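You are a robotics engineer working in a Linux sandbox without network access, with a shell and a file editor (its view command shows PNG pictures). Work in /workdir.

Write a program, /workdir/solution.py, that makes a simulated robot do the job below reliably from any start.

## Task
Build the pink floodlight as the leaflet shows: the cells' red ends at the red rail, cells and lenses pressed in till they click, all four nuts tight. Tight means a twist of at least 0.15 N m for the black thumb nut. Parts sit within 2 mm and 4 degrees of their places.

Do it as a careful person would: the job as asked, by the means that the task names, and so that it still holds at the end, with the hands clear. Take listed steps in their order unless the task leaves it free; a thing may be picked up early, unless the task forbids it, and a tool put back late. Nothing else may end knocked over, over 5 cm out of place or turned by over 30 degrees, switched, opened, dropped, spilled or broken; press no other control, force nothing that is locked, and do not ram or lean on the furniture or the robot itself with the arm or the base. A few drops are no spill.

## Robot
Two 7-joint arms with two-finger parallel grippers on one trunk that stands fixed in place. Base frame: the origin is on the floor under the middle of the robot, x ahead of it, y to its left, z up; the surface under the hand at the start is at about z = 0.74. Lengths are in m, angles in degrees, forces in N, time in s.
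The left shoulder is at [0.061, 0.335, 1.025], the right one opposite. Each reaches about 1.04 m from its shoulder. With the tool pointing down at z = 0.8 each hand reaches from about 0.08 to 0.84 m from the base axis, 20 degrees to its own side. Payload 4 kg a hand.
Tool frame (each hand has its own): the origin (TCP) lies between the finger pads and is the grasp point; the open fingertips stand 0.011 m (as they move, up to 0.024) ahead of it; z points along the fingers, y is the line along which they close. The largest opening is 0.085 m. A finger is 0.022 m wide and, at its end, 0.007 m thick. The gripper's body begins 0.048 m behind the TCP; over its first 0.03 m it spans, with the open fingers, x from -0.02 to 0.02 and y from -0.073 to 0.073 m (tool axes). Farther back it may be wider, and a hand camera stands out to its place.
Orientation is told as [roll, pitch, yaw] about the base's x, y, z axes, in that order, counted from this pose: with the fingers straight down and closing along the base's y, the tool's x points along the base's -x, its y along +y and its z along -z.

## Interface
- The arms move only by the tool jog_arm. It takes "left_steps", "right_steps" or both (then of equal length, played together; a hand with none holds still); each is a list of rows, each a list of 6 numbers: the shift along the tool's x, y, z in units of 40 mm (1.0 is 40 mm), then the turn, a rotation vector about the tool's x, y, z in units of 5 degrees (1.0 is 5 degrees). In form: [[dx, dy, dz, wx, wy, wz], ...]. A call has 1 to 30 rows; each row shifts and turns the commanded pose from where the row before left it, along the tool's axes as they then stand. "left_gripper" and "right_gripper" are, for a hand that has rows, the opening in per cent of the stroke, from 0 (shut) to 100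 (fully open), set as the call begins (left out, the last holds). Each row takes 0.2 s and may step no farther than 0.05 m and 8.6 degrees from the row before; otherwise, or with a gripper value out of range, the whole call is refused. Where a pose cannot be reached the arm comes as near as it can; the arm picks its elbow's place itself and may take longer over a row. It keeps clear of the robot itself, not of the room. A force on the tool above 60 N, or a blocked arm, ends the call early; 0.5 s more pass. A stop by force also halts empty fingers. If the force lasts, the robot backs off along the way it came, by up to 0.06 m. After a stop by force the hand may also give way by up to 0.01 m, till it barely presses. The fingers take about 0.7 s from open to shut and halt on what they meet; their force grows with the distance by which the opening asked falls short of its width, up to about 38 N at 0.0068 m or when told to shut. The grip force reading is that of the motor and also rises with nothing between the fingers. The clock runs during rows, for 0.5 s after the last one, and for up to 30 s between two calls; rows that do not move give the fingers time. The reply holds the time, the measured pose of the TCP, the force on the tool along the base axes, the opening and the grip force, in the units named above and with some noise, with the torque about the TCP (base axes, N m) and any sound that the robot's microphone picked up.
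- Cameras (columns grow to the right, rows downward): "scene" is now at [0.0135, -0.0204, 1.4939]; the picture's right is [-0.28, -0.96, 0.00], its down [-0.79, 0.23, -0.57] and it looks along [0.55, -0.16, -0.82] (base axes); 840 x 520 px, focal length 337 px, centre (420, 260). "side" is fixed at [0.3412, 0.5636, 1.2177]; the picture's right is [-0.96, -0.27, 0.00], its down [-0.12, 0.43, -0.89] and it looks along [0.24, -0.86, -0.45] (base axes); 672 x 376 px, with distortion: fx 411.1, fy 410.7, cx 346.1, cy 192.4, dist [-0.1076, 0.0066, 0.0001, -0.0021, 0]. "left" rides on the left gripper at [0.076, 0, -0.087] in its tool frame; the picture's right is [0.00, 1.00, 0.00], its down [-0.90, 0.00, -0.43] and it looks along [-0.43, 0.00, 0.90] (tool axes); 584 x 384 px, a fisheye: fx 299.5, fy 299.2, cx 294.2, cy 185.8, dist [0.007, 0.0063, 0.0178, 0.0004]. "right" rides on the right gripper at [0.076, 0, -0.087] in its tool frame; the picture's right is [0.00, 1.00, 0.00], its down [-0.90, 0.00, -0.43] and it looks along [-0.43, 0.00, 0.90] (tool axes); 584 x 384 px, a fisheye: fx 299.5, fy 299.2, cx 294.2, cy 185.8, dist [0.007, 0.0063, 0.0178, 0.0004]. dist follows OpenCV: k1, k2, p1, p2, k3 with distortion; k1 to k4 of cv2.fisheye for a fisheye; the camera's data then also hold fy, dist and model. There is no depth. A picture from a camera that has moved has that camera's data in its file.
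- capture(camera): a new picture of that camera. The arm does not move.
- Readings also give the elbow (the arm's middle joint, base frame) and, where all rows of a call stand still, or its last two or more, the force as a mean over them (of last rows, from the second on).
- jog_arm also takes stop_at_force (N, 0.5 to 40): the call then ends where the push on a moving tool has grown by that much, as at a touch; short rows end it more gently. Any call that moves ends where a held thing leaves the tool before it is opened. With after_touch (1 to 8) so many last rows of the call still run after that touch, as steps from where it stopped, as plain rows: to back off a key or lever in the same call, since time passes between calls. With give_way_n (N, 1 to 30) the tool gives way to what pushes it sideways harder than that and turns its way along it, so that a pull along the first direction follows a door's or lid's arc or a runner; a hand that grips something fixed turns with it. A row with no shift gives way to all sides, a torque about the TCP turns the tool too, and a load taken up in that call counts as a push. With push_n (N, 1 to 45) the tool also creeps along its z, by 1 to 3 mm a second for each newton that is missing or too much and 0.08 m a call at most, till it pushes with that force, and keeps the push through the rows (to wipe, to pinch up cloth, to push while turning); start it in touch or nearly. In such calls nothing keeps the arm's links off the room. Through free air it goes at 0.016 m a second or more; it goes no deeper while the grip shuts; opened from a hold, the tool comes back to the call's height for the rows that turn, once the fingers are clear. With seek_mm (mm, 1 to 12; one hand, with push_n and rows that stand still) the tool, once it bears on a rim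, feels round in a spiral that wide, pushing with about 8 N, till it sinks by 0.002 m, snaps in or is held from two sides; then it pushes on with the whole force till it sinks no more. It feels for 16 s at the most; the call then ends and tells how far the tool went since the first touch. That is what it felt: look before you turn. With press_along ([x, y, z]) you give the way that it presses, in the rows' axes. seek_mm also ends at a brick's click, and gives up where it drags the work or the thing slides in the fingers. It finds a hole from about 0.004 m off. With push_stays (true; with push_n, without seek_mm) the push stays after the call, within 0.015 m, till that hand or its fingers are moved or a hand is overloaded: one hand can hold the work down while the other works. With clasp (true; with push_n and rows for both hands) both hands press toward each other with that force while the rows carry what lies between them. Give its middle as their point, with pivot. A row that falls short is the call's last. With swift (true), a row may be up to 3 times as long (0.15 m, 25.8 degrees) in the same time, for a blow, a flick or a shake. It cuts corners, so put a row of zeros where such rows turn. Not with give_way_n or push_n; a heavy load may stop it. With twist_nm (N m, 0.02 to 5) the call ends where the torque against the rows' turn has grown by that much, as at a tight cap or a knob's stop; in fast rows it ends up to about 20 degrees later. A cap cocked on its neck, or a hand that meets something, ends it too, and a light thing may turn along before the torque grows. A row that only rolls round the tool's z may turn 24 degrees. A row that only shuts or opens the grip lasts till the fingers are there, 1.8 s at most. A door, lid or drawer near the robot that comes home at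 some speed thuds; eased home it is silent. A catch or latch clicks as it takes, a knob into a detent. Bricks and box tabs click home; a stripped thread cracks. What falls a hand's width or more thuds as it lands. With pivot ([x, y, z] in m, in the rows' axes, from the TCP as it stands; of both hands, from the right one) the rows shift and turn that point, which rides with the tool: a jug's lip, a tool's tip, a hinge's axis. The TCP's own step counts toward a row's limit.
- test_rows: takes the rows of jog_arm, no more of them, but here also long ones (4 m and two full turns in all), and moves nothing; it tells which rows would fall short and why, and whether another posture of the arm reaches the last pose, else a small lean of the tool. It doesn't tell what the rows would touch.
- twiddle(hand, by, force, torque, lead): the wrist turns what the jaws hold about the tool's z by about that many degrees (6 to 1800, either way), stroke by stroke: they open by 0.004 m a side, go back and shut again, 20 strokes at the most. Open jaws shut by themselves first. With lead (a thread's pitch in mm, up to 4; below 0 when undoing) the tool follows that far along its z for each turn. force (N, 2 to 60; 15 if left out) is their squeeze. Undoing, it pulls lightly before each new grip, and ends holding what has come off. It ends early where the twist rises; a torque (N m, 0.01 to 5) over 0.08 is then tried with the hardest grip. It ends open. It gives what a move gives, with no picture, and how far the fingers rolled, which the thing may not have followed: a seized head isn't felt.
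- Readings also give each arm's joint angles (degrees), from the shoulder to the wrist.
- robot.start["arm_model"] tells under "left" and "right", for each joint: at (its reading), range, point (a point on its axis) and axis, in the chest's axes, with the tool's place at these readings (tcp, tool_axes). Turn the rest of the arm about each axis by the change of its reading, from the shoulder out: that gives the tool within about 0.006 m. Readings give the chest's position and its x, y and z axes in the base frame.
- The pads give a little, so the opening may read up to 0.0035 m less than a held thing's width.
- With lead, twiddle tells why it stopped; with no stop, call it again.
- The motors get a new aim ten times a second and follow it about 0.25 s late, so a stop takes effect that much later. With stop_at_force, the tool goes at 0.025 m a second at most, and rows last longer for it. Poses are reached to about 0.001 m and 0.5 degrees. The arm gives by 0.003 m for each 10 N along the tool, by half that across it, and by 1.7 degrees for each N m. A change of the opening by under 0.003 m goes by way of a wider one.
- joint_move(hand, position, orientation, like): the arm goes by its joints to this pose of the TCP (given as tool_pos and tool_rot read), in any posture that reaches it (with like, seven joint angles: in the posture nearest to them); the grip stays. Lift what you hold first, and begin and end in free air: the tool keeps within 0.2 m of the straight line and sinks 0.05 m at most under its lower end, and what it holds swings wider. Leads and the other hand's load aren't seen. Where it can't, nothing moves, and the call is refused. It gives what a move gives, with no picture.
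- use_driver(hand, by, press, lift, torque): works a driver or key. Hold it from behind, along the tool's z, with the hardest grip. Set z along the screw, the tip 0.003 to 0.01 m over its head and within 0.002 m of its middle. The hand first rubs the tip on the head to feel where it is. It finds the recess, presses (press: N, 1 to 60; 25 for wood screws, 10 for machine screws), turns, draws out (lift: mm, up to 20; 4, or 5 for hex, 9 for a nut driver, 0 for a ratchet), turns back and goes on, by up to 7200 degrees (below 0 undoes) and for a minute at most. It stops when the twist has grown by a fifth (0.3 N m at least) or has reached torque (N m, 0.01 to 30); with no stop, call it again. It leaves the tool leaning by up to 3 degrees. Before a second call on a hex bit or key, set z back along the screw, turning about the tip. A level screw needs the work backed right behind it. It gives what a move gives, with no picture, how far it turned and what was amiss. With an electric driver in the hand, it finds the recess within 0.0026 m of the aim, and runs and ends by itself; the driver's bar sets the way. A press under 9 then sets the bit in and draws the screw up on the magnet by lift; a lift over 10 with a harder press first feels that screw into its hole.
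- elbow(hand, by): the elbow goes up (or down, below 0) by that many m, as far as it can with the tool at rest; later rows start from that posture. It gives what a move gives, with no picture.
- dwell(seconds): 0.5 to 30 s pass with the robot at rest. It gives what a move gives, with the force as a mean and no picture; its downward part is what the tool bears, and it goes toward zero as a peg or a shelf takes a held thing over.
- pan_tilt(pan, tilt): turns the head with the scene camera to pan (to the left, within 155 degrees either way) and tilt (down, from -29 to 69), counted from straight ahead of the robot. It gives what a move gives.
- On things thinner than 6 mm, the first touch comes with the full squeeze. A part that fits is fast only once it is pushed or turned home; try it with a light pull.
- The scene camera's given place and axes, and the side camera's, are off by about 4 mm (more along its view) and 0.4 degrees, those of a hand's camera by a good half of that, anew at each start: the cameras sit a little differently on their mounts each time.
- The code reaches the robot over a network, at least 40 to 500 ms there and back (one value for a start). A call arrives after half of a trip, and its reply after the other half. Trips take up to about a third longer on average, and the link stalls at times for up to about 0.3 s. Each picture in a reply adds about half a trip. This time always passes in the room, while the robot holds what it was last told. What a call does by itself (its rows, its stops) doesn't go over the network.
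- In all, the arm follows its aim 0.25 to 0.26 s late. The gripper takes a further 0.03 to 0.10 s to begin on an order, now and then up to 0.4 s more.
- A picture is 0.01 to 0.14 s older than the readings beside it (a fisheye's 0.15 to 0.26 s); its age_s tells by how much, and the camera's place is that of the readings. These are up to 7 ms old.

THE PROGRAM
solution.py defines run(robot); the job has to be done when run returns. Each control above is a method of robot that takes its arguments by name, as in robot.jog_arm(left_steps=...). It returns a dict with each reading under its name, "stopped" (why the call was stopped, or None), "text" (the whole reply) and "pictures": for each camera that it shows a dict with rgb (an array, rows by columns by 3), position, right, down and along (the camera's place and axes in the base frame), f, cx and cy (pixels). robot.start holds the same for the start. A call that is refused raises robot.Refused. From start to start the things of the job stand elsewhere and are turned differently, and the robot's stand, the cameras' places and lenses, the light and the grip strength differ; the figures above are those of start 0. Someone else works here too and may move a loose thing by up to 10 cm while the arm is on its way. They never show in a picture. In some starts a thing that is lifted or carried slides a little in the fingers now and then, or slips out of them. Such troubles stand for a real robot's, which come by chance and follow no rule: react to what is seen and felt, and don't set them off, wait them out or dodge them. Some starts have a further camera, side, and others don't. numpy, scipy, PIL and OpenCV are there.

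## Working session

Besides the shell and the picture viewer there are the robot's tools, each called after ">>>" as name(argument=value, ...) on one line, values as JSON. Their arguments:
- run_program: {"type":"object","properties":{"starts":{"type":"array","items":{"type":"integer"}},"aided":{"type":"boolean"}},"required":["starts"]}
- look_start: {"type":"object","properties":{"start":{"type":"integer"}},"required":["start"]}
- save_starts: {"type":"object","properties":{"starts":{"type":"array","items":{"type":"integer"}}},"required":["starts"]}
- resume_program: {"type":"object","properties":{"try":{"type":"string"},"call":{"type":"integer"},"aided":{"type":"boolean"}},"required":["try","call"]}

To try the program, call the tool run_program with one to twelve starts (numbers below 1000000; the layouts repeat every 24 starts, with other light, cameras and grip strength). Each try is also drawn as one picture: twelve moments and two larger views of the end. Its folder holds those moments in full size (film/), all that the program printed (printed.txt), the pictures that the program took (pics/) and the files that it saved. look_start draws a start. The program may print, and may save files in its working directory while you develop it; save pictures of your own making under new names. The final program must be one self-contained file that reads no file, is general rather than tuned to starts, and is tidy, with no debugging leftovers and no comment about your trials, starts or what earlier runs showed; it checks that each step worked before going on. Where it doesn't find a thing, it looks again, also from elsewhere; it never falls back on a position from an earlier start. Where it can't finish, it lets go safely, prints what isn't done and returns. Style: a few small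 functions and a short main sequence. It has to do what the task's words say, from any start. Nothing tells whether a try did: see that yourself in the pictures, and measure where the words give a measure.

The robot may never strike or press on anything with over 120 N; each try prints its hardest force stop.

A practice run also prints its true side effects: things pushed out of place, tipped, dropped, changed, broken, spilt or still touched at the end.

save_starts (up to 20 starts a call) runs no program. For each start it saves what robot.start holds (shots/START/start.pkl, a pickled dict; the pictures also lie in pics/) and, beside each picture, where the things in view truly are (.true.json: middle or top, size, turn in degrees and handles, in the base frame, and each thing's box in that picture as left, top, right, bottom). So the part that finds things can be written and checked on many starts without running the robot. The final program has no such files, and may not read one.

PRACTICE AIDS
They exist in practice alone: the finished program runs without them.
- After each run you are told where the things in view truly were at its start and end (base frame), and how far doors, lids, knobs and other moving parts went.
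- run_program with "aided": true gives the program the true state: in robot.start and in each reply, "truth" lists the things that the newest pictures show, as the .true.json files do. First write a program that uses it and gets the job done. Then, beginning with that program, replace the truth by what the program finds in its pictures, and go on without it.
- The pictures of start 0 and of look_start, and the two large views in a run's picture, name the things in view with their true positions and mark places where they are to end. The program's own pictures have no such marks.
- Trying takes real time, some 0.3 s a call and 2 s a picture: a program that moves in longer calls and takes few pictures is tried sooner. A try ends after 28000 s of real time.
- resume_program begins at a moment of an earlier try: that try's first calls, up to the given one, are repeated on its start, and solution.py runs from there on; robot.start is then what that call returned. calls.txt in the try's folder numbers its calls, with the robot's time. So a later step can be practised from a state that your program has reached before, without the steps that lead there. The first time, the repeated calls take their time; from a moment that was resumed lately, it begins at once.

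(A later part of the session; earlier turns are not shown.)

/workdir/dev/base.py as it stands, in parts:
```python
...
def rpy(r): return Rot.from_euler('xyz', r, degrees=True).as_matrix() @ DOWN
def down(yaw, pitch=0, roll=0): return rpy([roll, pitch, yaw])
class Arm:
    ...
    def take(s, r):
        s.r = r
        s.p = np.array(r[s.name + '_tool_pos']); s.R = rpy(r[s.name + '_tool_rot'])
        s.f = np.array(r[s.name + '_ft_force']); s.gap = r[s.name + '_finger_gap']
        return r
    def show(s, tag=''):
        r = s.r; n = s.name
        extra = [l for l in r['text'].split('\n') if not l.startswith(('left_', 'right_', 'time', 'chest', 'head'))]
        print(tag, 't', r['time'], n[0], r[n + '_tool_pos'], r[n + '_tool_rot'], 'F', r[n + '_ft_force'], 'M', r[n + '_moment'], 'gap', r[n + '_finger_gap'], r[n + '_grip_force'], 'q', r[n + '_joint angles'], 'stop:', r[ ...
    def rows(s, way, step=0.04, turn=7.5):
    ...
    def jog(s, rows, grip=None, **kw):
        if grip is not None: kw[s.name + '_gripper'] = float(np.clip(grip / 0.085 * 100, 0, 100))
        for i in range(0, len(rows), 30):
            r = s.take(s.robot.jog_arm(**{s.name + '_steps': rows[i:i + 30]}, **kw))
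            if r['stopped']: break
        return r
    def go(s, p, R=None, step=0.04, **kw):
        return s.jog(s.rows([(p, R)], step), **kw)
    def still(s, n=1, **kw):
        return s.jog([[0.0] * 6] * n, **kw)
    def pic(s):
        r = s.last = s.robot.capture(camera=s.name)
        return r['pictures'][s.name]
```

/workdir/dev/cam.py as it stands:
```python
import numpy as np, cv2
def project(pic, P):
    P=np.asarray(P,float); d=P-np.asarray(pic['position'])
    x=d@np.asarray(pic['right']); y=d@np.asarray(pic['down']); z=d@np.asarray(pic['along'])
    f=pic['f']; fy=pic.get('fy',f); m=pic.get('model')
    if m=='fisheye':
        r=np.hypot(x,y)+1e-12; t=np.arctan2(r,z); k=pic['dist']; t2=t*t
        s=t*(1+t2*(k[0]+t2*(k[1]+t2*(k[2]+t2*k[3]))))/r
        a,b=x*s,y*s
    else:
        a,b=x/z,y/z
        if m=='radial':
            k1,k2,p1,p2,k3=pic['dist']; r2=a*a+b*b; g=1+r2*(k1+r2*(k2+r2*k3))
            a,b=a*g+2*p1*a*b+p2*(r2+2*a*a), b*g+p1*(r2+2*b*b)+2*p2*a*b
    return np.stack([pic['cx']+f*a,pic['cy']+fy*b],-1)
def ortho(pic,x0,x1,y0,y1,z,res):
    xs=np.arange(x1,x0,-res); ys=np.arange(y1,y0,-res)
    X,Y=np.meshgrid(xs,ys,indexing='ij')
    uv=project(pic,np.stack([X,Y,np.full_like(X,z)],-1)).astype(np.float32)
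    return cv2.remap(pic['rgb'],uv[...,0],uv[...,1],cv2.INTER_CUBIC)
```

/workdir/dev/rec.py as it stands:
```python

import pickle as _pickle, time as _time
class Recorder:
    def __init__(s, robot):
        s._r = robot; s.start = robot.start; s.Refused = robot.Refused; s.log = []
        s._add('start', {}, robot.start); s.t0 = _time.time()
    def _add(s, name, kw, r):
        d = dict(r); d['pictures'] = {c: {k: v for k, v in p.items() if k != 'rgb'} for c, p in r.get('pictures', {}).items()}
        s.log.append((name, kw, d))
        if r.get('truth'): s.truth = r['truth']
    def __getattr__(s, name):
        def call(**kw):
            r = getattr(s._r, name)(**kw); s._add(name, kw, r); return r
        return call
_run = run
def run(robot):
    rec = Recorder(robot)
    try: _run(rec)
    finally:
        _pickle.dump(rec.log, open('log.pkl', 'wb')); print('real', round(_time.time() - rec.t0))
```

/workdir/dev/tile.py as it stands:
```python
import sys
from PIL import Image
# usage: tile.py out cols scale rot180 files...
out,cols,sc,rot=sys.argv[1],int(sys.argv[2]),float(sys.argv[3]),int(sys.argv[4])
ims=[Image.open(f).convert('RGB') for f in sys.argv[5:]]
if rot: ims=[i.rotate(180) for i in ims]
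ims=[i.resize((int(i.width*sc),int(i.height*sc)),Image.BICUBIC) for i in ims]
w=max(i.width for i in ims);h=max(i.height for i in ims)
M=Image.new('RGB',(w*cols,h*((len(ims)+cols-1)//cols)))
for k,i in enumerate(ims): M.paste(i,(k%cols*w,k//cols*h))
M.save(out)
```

>>> run_program(starts=[0], aided=true)

```text
start 0: the program ran to its end; ended at 163 s after 105 calls; force stops 0; side effects: none; picture: runs/005_start0/film.png
truly, at the start (base frame, m): floodlight case middle [0.683, -0.193, 0.775], turned -90.0 degrees; lamp board middle [0.528, -0.495, 0.748], turned 178.0 degrees; pink filter middle [0.72, -0.426, 0.746], turned -92.0 degrees; front frame middle [0.711, 0.03, 0.751], turned -86.0 degrees; lithium cell middle [0.483, 0.124, 0.749], turned -128.0 degrees; lithium cell middle [0.582, 0.067, 0.759], turned 91.0 degrees; lithium cell middle [0.49, 0.013, 0.749], turned 53.0 degrees; lamp lens middle [0.492, -0.092, 0.749], turned 11.0 degrees; lamp lens middle [0.471, -0.289, 0.749], turned -162.0 degrees; lamp lens middle [0.472, -0.186, 0.749], turned -113.0 degrees; lamp lens middle [0.557, -0.064, 0.749], turned -95.0 degrees; lamp lens middle [0.547, -0.123, 0.749], turned 150.0 degrees; lamp lens middle [0.578, -0.223, 0.749], turned -78.0 degrees; black thumb nut middle [0.485, -0.238, 0.748], turned -116.0 degrees; black thumb nut middle [0.479, -0.351, 0.748], turned -104.0 degrees; black thumb nut middle [0.622, -0.337, 0.748], turned -64.0 degrees
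truly, at the end (base frame, m): floodlight case middle [0.683, -0.193, 0.775], turned -90.0 degrees; lamp board middle [0.528, -0.495, 0.748], turned 178.0 degrees; pink filter middle [0.72, -0.426, 0.746], turned -92.0 degrees; front frame middle [0.711, 0.03, 0.751], turned -86.0 degrees; lithium cell middle [0.483, 0.124, 0.749], turned -128.0 degrees; lithium cell middle [0.582, 0.067, 0.759], turned 91.0 degrees; lithium cell middle [0.49, 0.013, 0.749], turned 53.0 degrees; lamp lens middle [0.492, -0.092, 0.749], turned 11.0 degrees; lamp lens middle [0.471, -0.289, 0.749], turned -162.0 degrees; lamp lens middle [0.472, -0.186, 0.749], turned -113.0 degrees; lamp lens middle [0.557, -0.064, 0.749], turned -95.0 degrees; lamp lens middle [0.547, -0.123, 0.749], turned 150.0 degrees; lamp lens middle [0.578, -0.223, 0.749], turned -78.0 degrees; black thumb nut middle [0.485, -0.238, 0.748], turned -116.0 degrees; black thumb nut middle [0.479, -0.351, 0.748], turned -104.0 degrees; black thumb nut middle [0.622, -0.337, 0.748], turned -64.0 degrees
 t 7.5 l [0.4199, 0.4004, 1.0003] [0.1, -0.1, 179.7] F [0.7, 0.1, -0.3] M [0.02, 0.0, 0.01] gap 0.0853 0.2 q [-7.1, 10.9, 5.1, 103.3, -1.1, 66.0, 12.8] stop: None []
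 t 16.5 r [0.4199, -0.4503, 1.0006] [-0.1, 0.1, 179.9] F [0.5, -0.5, 0.5] M [0.02, 0.01, -0.02] gap 0.0851 0.1 q [-15.1, 12.4, 4.6, 101.2, -1.2, 66.4, 20.0] stop: None []
 t 86.8 r [0.7026, -0.1979, 0.8494] [-0.2, 0.1, -15.0] F [0.8, -0.2, -0.2] M [0.02, 0.02, -0.02] gap 0.0851 0.1 q [-0.6, 62.4, -37.1, 47.9, 33.3, 77.8, 138.2] stop: None []
 t 101.4 r [0.5196, -0.0806, 0.8] [-0.2, 0.1, 89.7] F [0.7, -0.6, -0.1] M [0.0, 0.01, -0.02] gap 0.0851 0.0 q [44.7, 46.3, 27.4, 89.9, -25.6, 49.9, -98.2] stop: None []
 t 106.3 r [0.4849, -0.32, 0.7842] [-0.2, 29.9, -179.9] F [-0.3, -0.4, 0.4] M [-0.01, 0.0, 0.02] gap 0.0851 0.1 q [19.0, 37.3, 23.4, 140.3, 26.4, -28.5, -30.5] stop: None []
 t 136.5 l [0.539, -0.0931, 0.8302] [0.0, 0.3, 20.1] F [-0.3, 0.2, 0.2] M [-0.03, -0.01, 0.0] gap 0.0853 0.1 q [25.8, 62.5, -42.1, 55.3, 37.9, 73.9, 99.1] stop: None []
 t 162.6 l [0.6903, 0.0398, 0.8495] [0.2, 0.3, 120.0] F [-0.7, 0.0, 0.7] M [0.0, 0.04, -0.01] gap 0.0853 0.1 q [22.8, 65.3, -6.6, 32.6, 5.7, 82.1, 33.7] stop: None []
real 153
```

```bash
cd /workdir && ls runs/005_start0 && cat > dev/load.py <<'E'
import glob,json,pickle,os,numpy as np
from PIL import Image
np.set_printoptions(precision=2,suppress=True,linewidth=200)
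def rundir(n): return glob.glob(f'/workdir/runs/{int(n):03d}_*')[0]
def load(n,rgb=True):
    """list of captured pictures with the last readings"""
    d=rundir(n); log=pickle.load(open(d+'/log.pkl','rb'))
    files=sorted([f for f in glob.glob(d+'/pics/*.png') if not os.path.basename(f).startswith('000_')],key=lambda f:int(os.path.basename(f).split('_')[0]))
    out=[];last=None
    for i,(name,kw,r) in enumerate(log):
        if 'left_tool_pos' in r: last=r
        if name!='start':
            for c,p in r['pictures'].items():
                p=dict(p); p['cam']=c; p['read']=last; p['call']=i; p['truth']=r.get('truth'); out.append(p)
    files=files[-len(out):] if out else []
    for p,f in zip(out,files):
        assert p['cam'] in f,(p['cam'],f)
        p['file']=f
        if rgb: p['rgb']=np.array(Image.open(f).convert('RGB'))
    return out,log
E
cat > dev/a2.py <<'E'
from base import *
from load import *
pics,log=load(5)
N=np.array([[0,1,0],[-.9026,0,-.4305],[-.4305,0,.9026]]).T
for i,p in enumerate(pics):
    h=p['cam']; d=p['read']
    if h=='scene': continue
    R=rpy(d[h+'_tool_rot']); t=np.array(d[h+'_tool_pos'])
    C=np.stack([p['right'],p['down'],p['along']],1)
    R2=C@N.T
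    print(i,h[0],t,d[h+'_tool_rot'][2],'tool',R2.T@(p['position']-t)*1000,'base',(p['position']-t-R2@[.076,0,-.087])*1000,np.degrees(Rot.from_matrix(R.T@C@N.T).as_rotvec()))
E
python3 dev/a2.py
```

```text
calls.txt
film
film.png
log.pkl
pics
printed.txt
solution.py
1 r [ 0.53 -0.49  0.9 ] 179.9 tool [ 76.76  -0.09 -87.65] base [0.77 0.09 0.67] [ 0.08  0.01 -0.01]
2 r [ 0.53 -0.5   0.79] 179.9 tool [ 77.34  -0.05 -87.81] base [1.35 0.04 0.8 ] [ 0.09  0.   -0.05]
3 r [ 0.53 -0.47  0.8 ] 90.4 tool [ 75.68  -1.27 -87.88] base [1.26 0.33 0.88] [-0.03 -0.01 -0.05]
4 r [ 0.53 -0.5   0.85] 29.8 tool [ 74.64  -0.14 -87.72] base [1.27 0.55 0.72] [-0.07 -0.06 -0.08]
5 r [ 0.47 -0.46  0.82] 150.2 tool [ 76.94  -0.75 -87.91] base [1.18 0.19 0.9 ] [ 0.01 -0.    0.  ]
6 r [ 0.53 -0.5   0.8 ] -90.1 tool [ 75.84   1.43 -87.45] base [ 1.43 -0.16  0.45] [-0.02  0.06 -0.06]
7 r [ 0.57 -0.53  0.85] -40.2 tool [ 75.02   0.86 -87.8 ] base [1.29 0.03 0.81] [-0.04  0.04 -0.03]
8 r [ 0.72 -0.45  0.8 ] -89.7 tool [ 75.93   1.42 -87.72] base [ 1.43 -0.06  0.71] [-0.01  0.02 -0.02]
9 r [ 0.72 -0.43  0.79] 179.8 tool [ 77.19  -0.04 -87.82] base [1.19 0.03 0.83] [ 0.06  0.06 -0.02]
10 r [ 0.72 -0.4   0.8 ] 90.1 tool [ 75.68  -1.14 -88.1 ] base [1.14 0.32 1.1 ] [-0.03  0.02 -0.  ]
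11 r [ 0.68 -0.14  0.85] 90.1 tool [ 75.42  -1.18 -87.69] base [1.18 0.58 0.69] [ 0.01  0.01 -0.07]
12 r [ 0.68 -0.19  0.85] 135.1 tool [ 76.52  -0.68 -87.79] base [0.83 0.12 0.77] [ 0.05 -0.01 -0.05]
13 r [ 0.62 -0.19  0.85] 180.0 tool [ 76.69  -0.44 -87.64] base [0.68 0.44 0.64] [0.04 0.02 0.02]
14 r [ 0.66 -0.19  0.93] 180.0 tool [ 77.    -0.41 -87.95] base [1.   0.41 0.95] [0.05 0.04 0.02]
15 r [ 0.68 -0.19  0.85] -135.2 tool [ 76.79   0.78 -87.44] base [1.11 0.   0.42] [ 0.02  0.   -0.06]
16 r [ 0.68 -0.24  0.85] -89.9 tool [ 76.22   1.35 -87.96] base [1.33 0.22 0.97] [-0.04  0.05 -0.03]
17 r [ 0.7  -0.2   0.85] -15.0 tool [ 74.66   0.72 -87.96] base [1.48 0.34 0.94] [-0.07  0.01  0.03]
18 r [ 0.52 -0.1   0.85] -90.0 tool [ 75.75   1.31 -87.76] base [ 1.31 -0.25  0.77] [ 0.02  0.1  -0.03]
19 r [ 0.52 -0.1   0.8 ] -179.8 tool [ 76.73  -0.08 -87.68] base [0.73 0.07 0.67] [0.09 0.02 0.  ]
20 r [ 0.52 -0.08  0.8 ] 89.7 tool [ 75.44  -1.32 -87.67] base [1.31 0.56 0.66] [ 0.02 -0.07 -0.01]
21 r [ 0.48 -0.32  0.78] -179.9 tool [ 77.35   0.2  -87.01] base [ 1.17 -0.19  0.68] [0.01 0.04 0.02]
22 r [ 0.43 -0.32  0.79] 179.9 tool [ 77.02  -0.2  -87.92] base [1.01 0.2  0.91] [-0.    0.04 -0.05]
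23 l [ 0.52 -0.1   0.92] -179.8 tool [ 75.88  -0.02 -88.47] base [-0.12  0.01  1.48] [0.01 0.05 0.01]
24 l [ 0.52 -0.1   0.85] -90.1 tool [ 75.9    0.14 -88.34] base [ 0.15 -0.11  1.32] [ 0.02  0.03 -0.01]
25 l [ 0.52 -0.1   0.8 ] -179.8 tool [ 76.21   0.22 -88.54] base [ 0.21 -0.22  1.53] [ 0.02  0.05 -0.02]
26 l [ 0.52 -0.08  0.8 ] 90.0 tool [ 76.    -0.09 -88.73] base [0.08 0.02 1.71] [ 0.   -0.04 -0.06]
27 l [ 0.54 -0.09  0.83] 20.1 tool [ 75.77   0.21 -88.35] base [0.16 0.29 1.35] [-0.03 -0.03 -0.05]
28 l [0.58 0.07 0.82] 89.9 tool [ 75.7   -0.27 -88.73] base [0.28 0.29 1.74] [ 0.04 -0.03 -0.02]
29 l [0.58 0.07 0.8 ] -180.0 tool [ 75.67   0.18 -88.68] base [-0.35 -0.17  1.67] [ 0.01 -0.03 -0.03]
30 l [0.58 0.07 0.8 ] -90.3 tool [ 75.78  -0.01 -88.4 ] base [-0.02 -0.22  1.4 ] [-0.02  0.02 -0.05]
31 l [0.69 0.04 0.85] -89.8 tool [ 75.84   0.12 -88.65] base [ 0.12 -0.16  1.65] [-0.05  0.06 -0.06]
32 l [0.69 0.04 0.83] 179.9 tool [ 75.63  -0.18 -88.14] base [-0.36  0.17  1.15] [ 0.02 -0.01 -0.04]
33 l [0.69 0.04 0.85] 120.0 tool [ 75.41  -0.14 -88.7 ] base [-0.17  0.59  1.69] [0.03 0.01 0.02]
```

```bash
cd /workdir && cat > dev/a3.py <<'E'
from base import *
from load import *
from cam import *
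from scipy.optimize import least_squares
from scipy import ndimage as ndi
pics,log=load(5)
def fix(p,x):
    C=np.stack([p['right'],p['down'],p['along']],1); q=dict(p)
    q['position']=p['position']+C@x[:3]/1000; C=C@Rot.from_rotvec(np.radians(x[3:6])).as_matrix()
    q['right'],q['down'],q['along']=C.T
    if len(x)>6: q['f']=p['f']*(1+x[6]/100); q['fy']=p['fy']*(1+x[7]/100); q['cx']=p['cx']+x[8]; q['cy']=p['cy']+x[9]; q['dist']=p['dist']+np.array([x[10]/100,0,0,0])
    return q
def ray(p,uv):
    a=(uv[0]-p['cx'])/p['f']; b=(uv[1]-p['cy'])/p['fy']; td=np.hypot(a,b); t=td; k=p['dist']
    for _ in range(10): t2=t*t; t=td/(1+t2*(k[0]+t2*(k[1]+t2*(k[2]+t2*k[3]))))
    return np.sin(t)/td*(a*p['right']+b*p['down'])+np.cos(t)*p['along']
def hit(p,uv,z):
    d=ray(p,uv); return p['position']+d*(z-p['position'][2])/d[2]
if __name__=='__main__':
    obs=[];pts=[]
    for i,p in enumerate(pics):
        if p['cam']!='right': continue
        im=p['rgb'].astype(float); y=np.minimum(im[...,0],im[...,1])-im[...,2]
        lab,n=ndi.label((y>60)&(im[...,1]>130))
        for j in range(1,n+1):
            m=lab==j
            if m.sum()<8 or m.sum()>400: continue
            m=ndi.binary_dilation(m,iterations=2); w=np.clip(y-15,0,None)*m
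            c=np.array(ndi.center_of_mass(w))[::-1]; P=hit(p,c,0.743)
            if abs(P[0]-.528)>.06 or abs(P[1]+.495)>.04 or ray(p,c)[2]>-0.6 or min(c[0],c[1],583-c[0],383-c[1])<10: continue
            k=[k for k,Q in enumerate(pts) if np.linalg.norm(Q-P)<.012]
            if not k: pts.append(P);k=[len(pts)-1]
            obs.append((i,k[0],c))
    print(len(obs),len(pts))
    for n in (6,11):
        def res(x):
            P=np.array(pts)+x[n:].reshape(-1,3)/1000
            return np.concatenate([project(fix(pics[i],x[:n]),P[k])-c for i,k,c in obs])
        s=least_squares(res,np.zeros(n+3*len(pts)),loss='soft_l1',f_scale=0.4)
        r=res(s.x).reshape(-1,2); print(s.x[:n],r.std(0)); print((np.array(pts)*1000+s.x[n:].reshape(-1,3)).T)
        print(np.sqrt(np.diag(np.linalg.inv(s.jac.T@s.jac)))[:n]*r.std())
        print([(i,r[[o[0]==i for o in obs]].mean(0)) for i in sorted({o[0] for o in obs})])
E
python3 dev/a3.py
```

```text
31 6
[ 0.21 -0.36  0.34  0.08  0.06 -0.09] [0.11 0.08]
[[ 569.91  567.94  529.96  490.05  528.05  488.15]
 [-472.11 -519.97 -470.51 -468.95 -518.39 -516.82]
 [ 743.06  743.23  743.03  743.21  743.22  743.21]]
[0.05 0.08 0.09 0.02 0.02 0.01]
[(1, array([ 0.13, -0.05])), (2, array([-0.12,  0.1 ])), (3, array([-0.01, -0.08])), (4, array([-0.02, -0.  ])), (5, array([0.01, 0.16])), (6, array([ 0.04, -0.01])), (7, array([ 0.07, -0.01])), (8, array([-0.19,  0.02])), (10, array([-0.16, -0.07])), (21, array([-0.07, -0.01])), (22, array([ 0.14, -0.03]))]
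[ 0.15 -0.2   0.05 -0.03 -0.17 -0.1   0.16  0.15 -1.32  0.69 -0.19] [0.1  0.08]
[[ 569.88  567.91  529.96  490.08  528.05  488.19]
 [-472.14 -519.94 -470.52 -468.96 -518.37 -516.78]
 [ 743.19  743.41  743.22  743.4   743.45  743.45]]
[0.08 0.12 0.26 0.07 0.14 0.02 0.12 0.12 0.76 0.4  0.09]
[(1, array([ 0.11, -0.06])), (2, array([-0.13,  0.08])), (3, array([ 0.01, -0.08])), (4, array([-0.01,  0.01])), (5, array([-0.01,  0.13])), (6, array([ 0.05, -0.01])), (7, array([ 0.03, -0.  ])), (8, array([-0.16,  0.04])), (10, array([-0.18, -0.07])), (21, array([-0.04, -0.01])), (22, array([0.13, 0.01]))]
```

```bash
cd /workdir && cat > dev/a4.py <<'E'
from base import *
from PIL import Image
ims=[]
for s in range(0,12):
    d=pickle.load(open(f'shots/{s}/start.pkl','rb'))
    im=d['pictures']['right']['rgb'][215:300,130:215].copy()
    im=(255*(im/255.)**0.6).astype(np.uint8)
    im=cv2.resize(im,None,fx=2,fy=2,interpolation=cv2.INTER_CUBIC)
    im[36,:]=(255,0,0); im[:,124]=(255,0,0)
    ims.append(im)
Image.fromarray(np.vstack([np.hstack(ims[:6]),np.hstack(ims[6:])])).save('v/a.png')
E
python3 dev/a4.py
```

```text
(no output)
```

View /workdir/v/a.png

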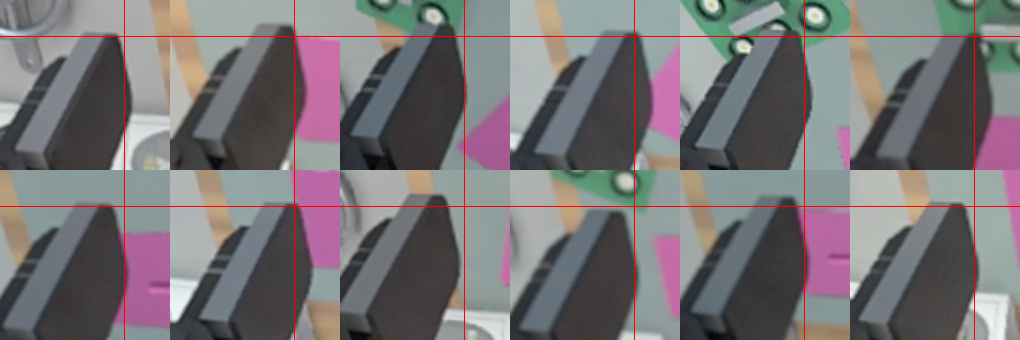

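```bash
cd /workdir && cat > dev/g0.py <<'E'
from a3 import *
X0=np.array([0.21,-0.36,0.34,0.08,0.06,-0.09])
for i,p in enumerate(pics):
    if p['cam']=='right':
        q=fix(p,X0); q['position']=q['position']-np.array([1.17,.2,.75])/1000; pics[i]=q
def crop(i,P,half,sc,gamma=0.55,grid=20):
    p=pics[i]; c=project(p,P).round().astype(int); hx,hy=half
    im=cv2.getRectSubPix(p['rgb'],(2*hx+1,2*hy+1),(float(c[0]),float(c[1])))
    im=(255*(im/255.)**gamma).astype(np.uint8)
    im=cv2.resize(im,None,fx=sc,fy=sc,interpolation=cv2.INTER_CUBIC)
    return im,lambda Q:(project(p,Q)-c+[hx,hy]+.5)*sc-.5
def poly(im,uv,col,closed=True): cv2.polylines(im,[(uv*16).round().astype(np.int32)],closed,col,1,cv2.LINE_AA,4)
def dots(im,uv,col):
    for u in uv: cv2.circle(im,tuple((u*16).round().astype(int)),14,col,-1,cv2.LINE_AA,4)
def rect(a,b,z,cx=0,cy=0,n=12):
    c=np.array([[a,b],[-a,b],[-a,-b],[a,-b],[a,b]])
    return np.array([[*(c[k]+(c[k+1]-c[k])*t+[cx,cy]),z] for k in range(4) for t in np.arange(n)/n])
def circ(r,z,cx=0,cy=0,n=16):
    t=np.arange(n)*2*np.pi/n; return np.stack([cx+r*np.cos(t),cy+r*np.sin(t),z+0*t],1)
E
cat > dev/g1.py <<'E'
from g0 import *
C=np.array([.683,-.193,.74])
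ims=[]
for i in (13,12):
    im,pr=crop(i,C+[0,0,.04],(220,125),3)
    W=lambda Q:pr(C+Q/1000)
    dots(im,W(rect(54,74,55)),(255,255,0))
    for sx in(-1,1):
        for sy in(-1,1): dots(im,W(circ(8,55,44*sx,86*sy)),(0,255,0)); dots(im,W(circ(3,70,44*sx,86*sy,8)),(255,0,0))
    dots(im,W(rect(4,54,22,38,0)),(0,255,255))
    for k in(-1,0,1): dots(im,W(rect(28,4,6,0,36*k,1)),(255,0,255))
    ims.append(im)
Image.fromarray(np.vstack(ims)).save('v/a.png')
E
python3 dev/g1.py
```

```text
(no output)
```

View /workdir/v/a.png

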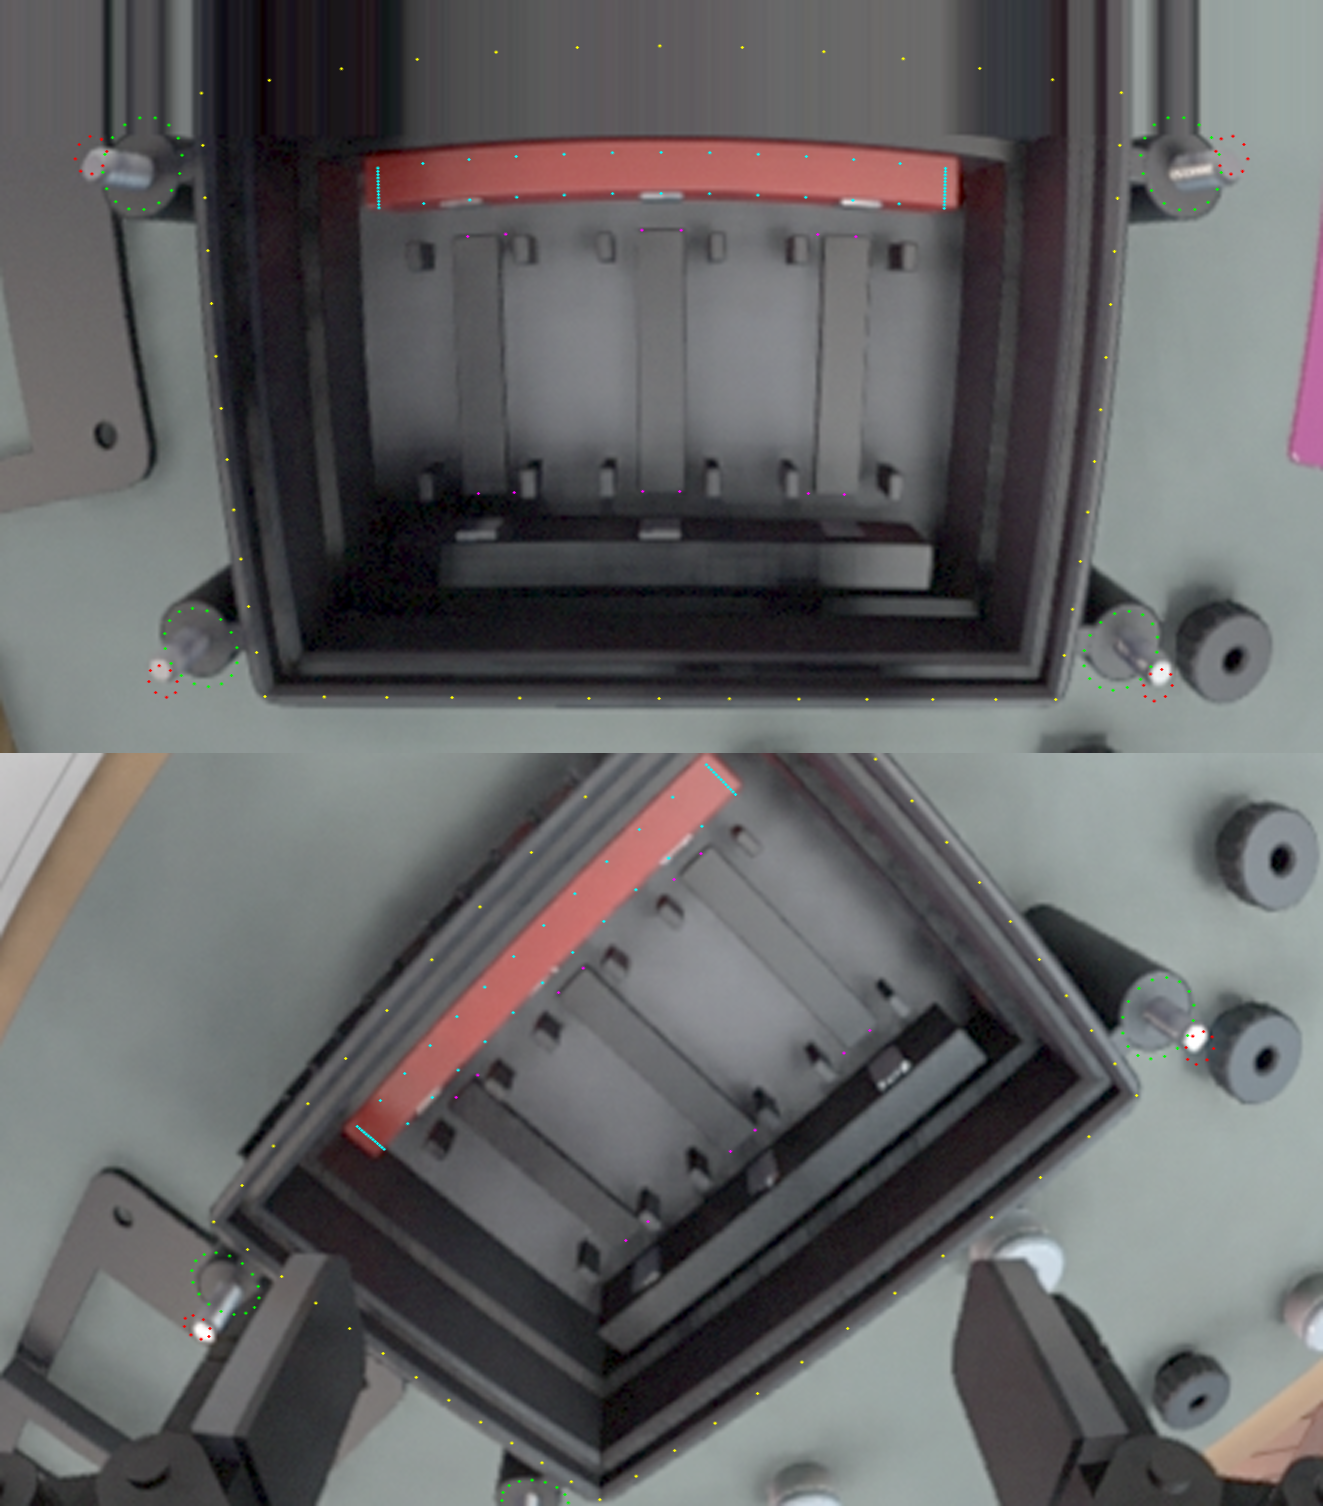

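```bash
cd /workdir && cat > dev/geo.py <<'E'
from g0 import *
def ap(T,P): return P@T[:3,:3].T+T[:3,3]
def flat(x,y,z,yaw):
    T=np.eye(4); T[:3,:3]=Rot.from_euler('z',yaw,degrees=True).as_matrix(); T[:3,3]=x,y,z; return T
def slab(a,b,z0,z1,r=0,x=0,y=0):
    t=np.radians(np.arange(0,91,15.)); q=np.stack([a-r+r*np.cos(t),b-r+r*np.sin(t)],1)
    q=np.vstack([q*s for s in([1,1],[-1,1],[-1,-1],[1,-1])])+[x,y]
    return np.vstack([np.c_[q,np.full(len(q),z)] for z in(z0,z1)])/1000
def drum(r,z0,z1,x=0,y=0): return slab(r,r,z0,z1,r,x,y)
CH=dict(dark=(-.33,-.34,-.33),light=(.33,.34,.33),red=(1,-.6,-.1),pink=(1,-1,0),blue=(-1,0,1),green=(-1,1,0),yellow=(.5,.5,-1))
def campose(p):
    T=np.eye(4); T[:3,:3]=np.stack([p['right'],p['down'],p['along']],1); T[:3,3]=p['position']; return T
MASK=np.zeros((384,584),np.uint8)
for q in([(135,225),(200,222),(203,300),(180,384),(0,384),(0,370),(55,285),(120,280)],):
    q=np.array(q); cv2.fillPoly(MASK,[q,q*[-1,1]+[586,0]],1)
MASK[355:]=1
def edges(p,T,solids,chans,R,thr=4,mask=MASK):
    """-> (solid idx, i, j, t, normal, target)"""
    M=np.linalg.inv(campose(p))@T; out=[]; hulls=[]
    for s in solids:
        l=ap(M,s)
        if l[:,2].min()<.01: return []
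        f=(l[:,:2]/l[:,2:]*300).astype(np.float32); h=cv2.convexHull(f,returnPoints=False)[:,0]; hulls.append((f,h))
    im=p['rgb'].astype(np.float32)
    for k,(s,(f,h)) in enumerate(zip(solids,hulls)):
        ch,occ=chans[k]
        if ch is None: continue
        h2=np.append(h,h[0]); L=np.r_[0,np.cumsum(np.linalg.norm(np.diff(f[h2],axis=0),axis=1))]
        u=np.interp(np.arange(.5,L[-1],min(4,L[-1]/16)),L,np.arange(len(L))); i=u.astype(int); t=(u-i)[:,None]; a,b=h2[i],h2[i+1]
        P=s[a]*(1-t)+s[b]*t; uv=project(p,ap(T,P)); d=project(p,ap(T,P+(s[b]-s[a])*.01))-uv
        n=np.stack([d[:,1],-d[:,0]],1)/(np.linalg.norm(d,axis=1)[:,None]+1e-12)
        l=ap(M,P); g=l[:,:2]/l[:,2:]*300
        ok=(uv[:,0]>5)&(uv[:,0]<578)&(uv[:,1]>5)&(uv[:,1]<378)
        ok[ok]=mask[uv[ok,1].astype(int),uv[ok,0].astype(int)]==0
        for o in occ:
            if o!=k: ok&=np.array([cv2.pointPolygonTest(hulls[o][0][hulls[o][1]],tuple(map(float,x)),True)<-2 for x in g])
        off=np.arange(-R-1,R+1.01,.25); S=(uv[:,None]+n[:,None]*off[None,:,None]).astype(np.float32)
        pr=cv2.remap(im@np.float32(CH[ch]),S[...,0],S[...,1],cv2.INTER_CUBIC)
        gr=-ndi.gaussian_filter1d(pr,2.5,order=1,axis=1,mode='nearest')*4
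        j=gr[:,4:-4].argmax(1)+4; st=gr[np.arange(len(j)),j]
        ok&=(st>thr)&(j>4)&(j<len(off)-5)
        out.append((k,a[ok],b[ok],t[ok],n[ok],(uv+n*off[j][:,None])[ok]))
    return out
def fitdims(model,x0,views,Rs=(6,4,2.5,2,2),thr=4,pics=pics):
    names=list(x0); x=np.array([x0[k] for k in names],float); xi=x.copy()
    for R in Rs:
        T,S,ch=model(**dict(zip(names,x))); E=[(i,e) for i in views for e in edges(pics[i],T,S,ch,R,thr)]
        def res(x):
            T,S,_=model(**dict(zip(names,x)))
            return np.concatenate([((project(pics[i],ap(T,S[k][a]*(1-t)+S[k][b]*t))-tg)*n).sum(1) for i,(k,a,b,t,n,tg) in E]+[(x-xi)*.05])
        s=least_squares(res,x,loss='cauchy',f_scale=R/6,diff_step=None,x_scale=1.0,max_nfev=20); x=s.x
    print({k:round(float(v),2) for k,v in zip(names,x)},len(s.fun),'mad',np.median(abs(s.fun)).round(2))
    return dict(zip(names,x))
def draw(model,x,views,half,sc,gamma=.6):
    T,S,ch=model(**x); ims=[]
    for i in views:
        im,pr=crop(i,ap(T,np.vstack(S).mean(0)),half,sc,gamma)
        for k,a,b,t,n,tg in edges(pics[i],T,S,ch,2,-99): dots(im,pr(ap(T,S[k][a]*(1-t)+S[k][b]*t)),(255,255,0))
        ims.append(im)
    return np.hstack(ims)
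E
cat > dev/g2.py <<'E'
from geo import *
def case(x,y,yaw,a,b,h,px,py,pr,ph,rx0,rx1,ry,rz):
    S=[slab(a,b,40,h,3)]+[drum(pr,25,ph,sx*px,sy*py) for sx in(-1,1) for sy in(-1,1)]+[slab((rx1-rx0)/2,ry,rz-.1,rz,0,(rx0+rx1)/2)]
    return flat(x/1000,y/1000,.74,yaw),S,[('dark',range(5))]*5+[('red',[])]
c=fitdims(case,dict(x=683,y=-193,yaw=0,a=55,b=75,h=55,px=43,py=87,pr=7,ph=55,rx0=34,rx1=44,ry=57,rz=22),range(11,18))
def frame(x,y,yaw,a,b,h,r,hw,hl,hz,px,py,pr):
    S=[slab(a,b,0,h,r),slab(hl,hw,10,hz)]+[drum(pr,h/2,h/2,sx*px,sy*py) for sx in(-1,1) for sy in(-1,1)]
    return flat(x/1000,y/1000,.74,yaw),S,[('dark',[1]),('dark',[])]+[('light',[])]*4
f=fitdims(frame,dict(x=711,y=30,yaw=4,a=56,b=98,h=3,r=8,hw=5,hl=55,hz=22,px=43,py=87,pr=3.5),[11,12,13,14,15,16,17,19,20])
def filt(x,y,yaw,a,b,h,r):
    return flat(x/1000,y/1000,.74,yaw),[slab(a,b,0,h,r)],[('pink',[])]
p=fitdims(filt,dict(x=720,y=-426,yaw=-2,a=51.5,b=71.5,h=2,r=3),[8,9,10,14])
def board(x,y,yaw,a,b,lz,lr,wr,rr,rh,hw,hl,hz):
    L=[(i,j) for i in(-24,24) for j in(-40,0,40)]
    S=[slab(a,b,0,2,3),slab(hw,hl,hz,hz)]+[drum(lr,lz,lz,*l) for l in L]+[drum(wr,lz,lz,*l) for l in L]+[drum(rr,2,rh,*l) for l in L]
    return flat(x/1000,y/1000,.74,yaw),S,[('green',[]),('light',[])]+[('yellow',[1])]*6+[('light',[1])]*6+[('dark',[1])]*6
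b=fitdims(board,dict(x=528,y=-495,yaw=88,a=47.5,b=67.5,lz=2.5,lr=2.5,wr=7,rr=13.5,rh=8,hw=5,hl=27,hz=17),range(1,8))
def lens(x,y,r,h,dr,dz):
    return flat(x/1000,y/1000,.74,0),[drum(r,h,h),drum(dr,dz,dz)],[('light',[]),('dark',[])]
for xy,v in(((492,-92),[18,19,20]),((557,-64),[18,19,20]),((547,-123),[18,19,20])):
    l=fitdims(lens,dict(x=xy[0],y=xy[1],r=11,h=17,dr=3,dz=18),v,(3,2,2))
def nut(x,y,r,h0,h,dr):
    return flat(x/1000,y/1000,.74,0),[drum(r,h0,h),drum(dr,h,h)],[('dark',[]),('dark',[])]
n=fitdims(nut,dict(x=479,y=-351,r=12.5,h0=7,h=17,dr=3),[1,2,3,4,5,6,21,22],(3,2,2))
Image.fromarray(np.vstack([draw(lens,l,[18,19,20,22],(35,30),4),draw(nut,n,[2,6,21,22],(35,30),4)])).save('v/a.png')
E
python3 dev/g2.py
```

```text
{'x': 683.27, 'y': -193.19, 'yaw': -0.05, 'a': 53.69, 'b': 72.92, 'h': 61.23, 'px': 41.93, 'py': 85.89, 'pr': 7.9, 'ph': 56.55, 'rx0': 34.08, 'rx1': 43.76, 'ry': 55.8, 'rz': 24.5} 2049 mad 0.25Traceback (most recent call last):
  File "/workdir/dev/g2.py", line 9, in <module>
    f=fitdims(frame,dict(x=711,y=30,yaw=4,a=56,b=98,h=3,r=8,hw=5,hl=55,hz=22,px=43,py=87,pr=3.5),[11,12,13,14,15,16,17,19,20])
  File "/workdir/dev/geo.py", line 47, in fitdims
    T,S,ch=model(**dict(zip(names,x))); E=[(i,e) for i in views for e in edges(pics[i],T,S,ch,R,thr)]
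                                                                         ~~~~~^^^^^^^^^^^^^^^^^^^^^^
  File "/workdir/dev/geo.py", line 38, in edges
    pr=cv2.remap(im@np.float32(CH[ch]),S[...,0],S[...,1],cv2.INTER_CUBIC)
cv2.error: OpenCV(4.12.0) /io/opencv/modules/imgproc/src/imgwarp.cpp:1703: error: (-215:Assertion failed) !_map1.empty() in function 'remap'
```

View /workdir/v/a.png

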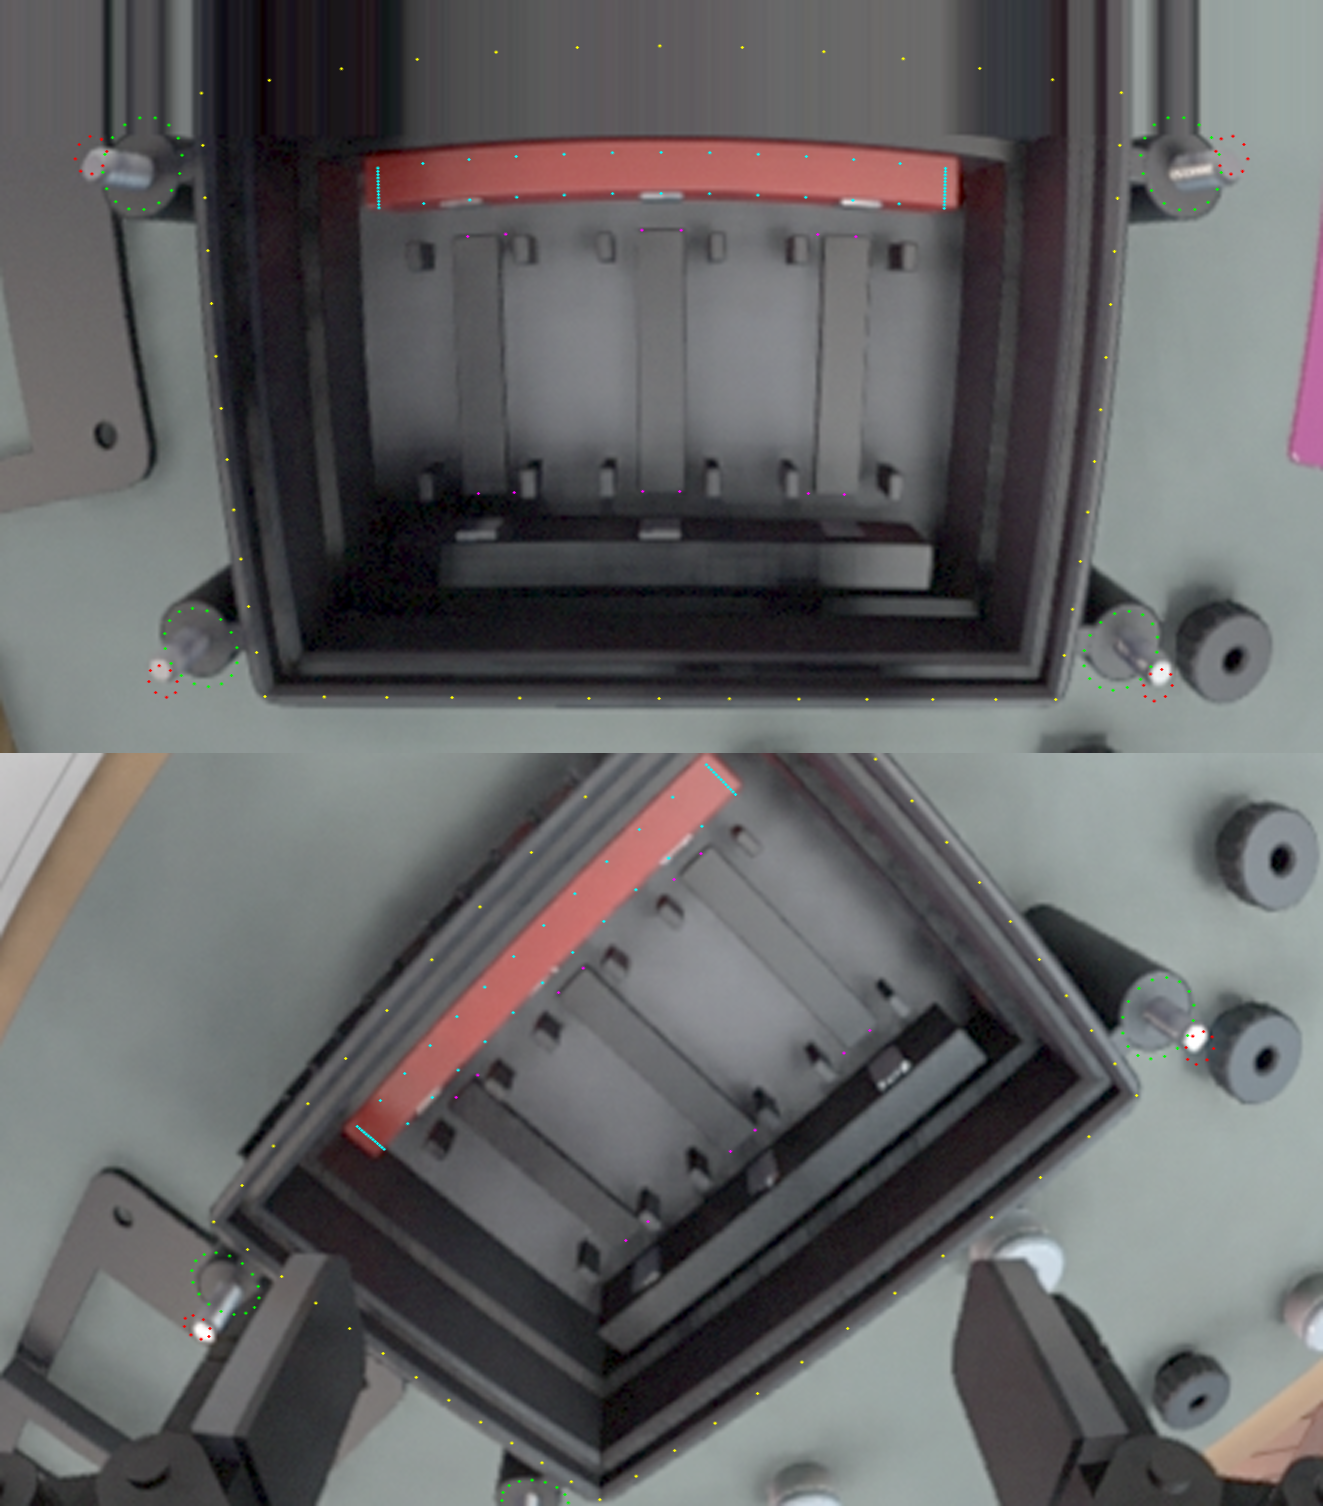

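```bash
cd /workdir && sed -i 's/        u=np.interp(np.arange(.5,L/        if L[-1]<6: continue\n        u=np.interp(np.arange(.5,L/' dev/geo.py && sed -i 's/\[(x-xi)\*.05\]/[(x-xi)*.2]/' dev/geo.py && sed -i 's/a=55,b=75,h=55,px=43,py=87,pr=7,ph=55,rx0=34,rx1=44,ry=57,rz=22/a=54,b=74,h=59,px=42,py=86,pr=8,ph=57,rx0=34,rx1=44,ry=56,rz=24/' dev/g2.py && python3 dev/g2.py
```

```text
{'x': 683.26, 'y': -193.19, 'yaw': -0.05, 'a': 53.69, 'b': 72.92, 'h': 61.23, 'px': 41.93, 'py': 85.9, 'pr': 7.9, 'ph': 56.55, 'rx0': 34.08, 'rx1': 43.76, 'ry': 55.78, 'rz': 24.5} 2049 mad 0.25
{'x': 710.6, 'y': 30.11, 'yaw': 4.06, 'a': 55.92, 'b': 97.66, 'h': 5.07, 'r': 9.15, 'hw': 4.58, 'hl': 53.88, 'hz': 22.27, 'px': 42.17, 'py': 85.82, 'pr': 2.51} 1101 mad 0.24
{'x': 720.14, 'y': -425.41, 'yaw': -1.59, 'a': 51.06, 'b': 71.01, 'h': 2.73, 'r': 3.25} 781 mad 0.24
{'x': 527.84, 'y': -494.68, 'yaw': 87.71, 'a': 47.1, 'b': 67.03, 'lz': 2.3, 'lr': 2.76, 'wr': 7.08, 'rr': 14.0, 'rh': 3.73, 'hw': 5.67, 'hl': 27.7, 'hz': 16.8} 4292 mad 0.25
{'x': 492.39, 'y': -91.75, 'r': 10.94, 'h': 16.76, 'dr': 3.38, 'dz': 18.42} 141 mad 0.22
{'x': 556.77, 'y': -63.84, 'r': 10.91, 'h': 16.79, 'dr': 3.41, 'dz': 18.46} 150 mad 0.23
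{'x': 547.01, 'y': -122.69, 'r': 10.91, 'h': 16.63, 'dr': 3.4, 'dz': 18.49} 152 mad 0.24
{'x': 478.78, 'y': -351.24, 'r': 12.76, 'h0': 7.62, 'h': 16.47, 'dr': 3.47} 298 mad 0.25
```

View /workdir/v/a.png

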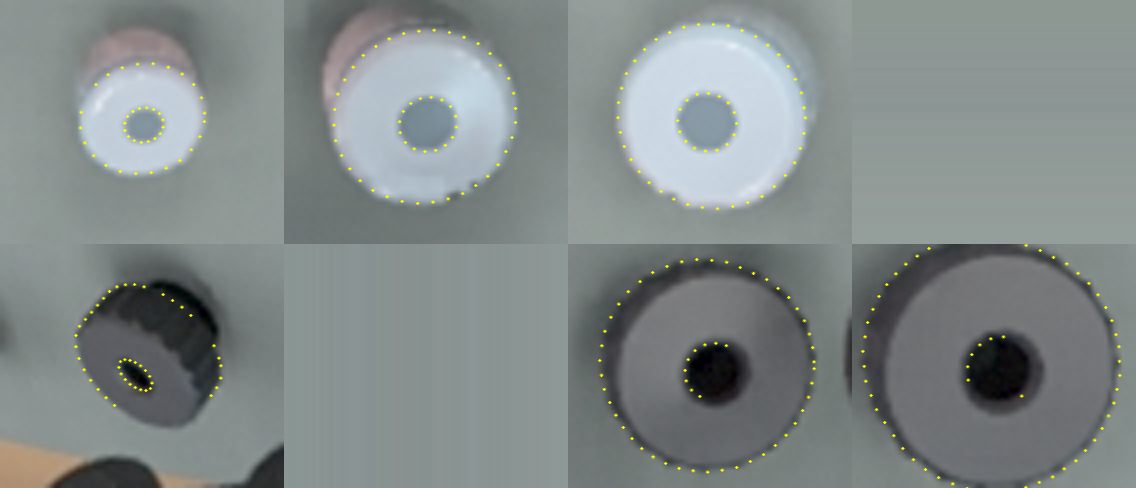

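```bash
cd /workdir
python3 - <<'E'
s=open('/workdir/dev/base.py').read()
s=s.replace("""        print(tag, 't', r['time'], n[0], r[n + '_tool_pos'], r[n + '_tool_rot'], 'F', r[n + '_ft_force'], 'M', r[n + '_moment'], 'gap', r[n + '_finger_gap'], r[n + '_grip_force'], 'q', r[n + '_joint angles'], 'stop:', r['stopped'], [e for e in extra if 'joints allow' not in e])""",
"""        J = lambda v: ' '.join('%g' % x for x in v)
        print(tag, 't', r['time'], '|', J(np.array(r[n + '_tool_pos']) * 1000), '|', J(r[n + '_tool_rot']), 'F', J(r[n + '_ft_force']), 'M', J(r[n + '_moment']), 'gap %.1f' % (r[n + '_finger_gap'] * 1000), r[n + '_grip_force'], r['stopped'] or '', *[e for e in extra if 'joints allow' not in e])""")
open('/workdir/dev/base.py','w').write(s)
E
cat > dev/e3.py <<'E'
def truth(robot, *names):
    for t in robot.truth:
        if any(n in t['name'] for n in names): print('   T', t['name'], t['centre'], t['yaw'], t['tilt'], t['foot_top_z'])
def run(robot):
    L, R = Arm(robot, 'left'), Arm(robot, 'right')
    L.take(robot.joint_move(hand='left', position=[0.42, 0.40, 1.0], orientation=[0, 0, 180], like=[0, 20, 0, 90, 0, 70, 0]))
    R.take(robot.joint_move(hand='right', position=[0.42, -0.45, 1.0], orientation=[0, 0, 180], like=[0, 20, 0, 90, 0, 70, 0]))
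    R.go([.55, -.385, .85], down(180))
    for g, z in ((.085, .76), (.06, .768), (.04, .77), (.02, .77), (0, .77)):
        R.go([.55, -.385, z + .005], down(180)); R.still(1, grip=g); R.show('pre')
        R.go([.55, -.385, z - .02], down(180), step=.002, stop_at_force=4); R.show('touch')
    R.still(3); R.show('still')
    R.still(3); R.show('still')
    R.go([.55, -.385, .83]); R.go([.49, .013, .83], down(323), grip=.04); R.go([.49, .013, .767], down(323)); R.show()
    R.still(1, grip=0); R.show('grip'); R.go([.49, .013, .86], down(323)); R.go([.683, -.193, .86], down(180)); R.still(3); R.show(); R.pic(); truth(robot, 'cell')
    R.go([.6832, -.1932, .80], down(180)); R.go([.6832, -.1932, .795], down(180)); R.show(); R.pic(); truth(robot, 'cell')
    R.go([.6832, -.1932, .765], down(180), step=.002, stop_at_force=4); R.show('touch')
    for i in range(14):
        R.jog([[0, 0, .025, 0, 0, 0]]); R.show('push')
        if R.f[2] > 35: break
    R.pic(); truth(robot, 'cell', 'case')
    R.still(1, grip=.026); R.show('open'); R.go([.6832, -.1932, .86], down(180)); R.pic(); truth(robot, 'cell', 'case')
E
cat dev/base.py dev/e3.py dev/rec.py > solution.py
```

```text
(no output)
```

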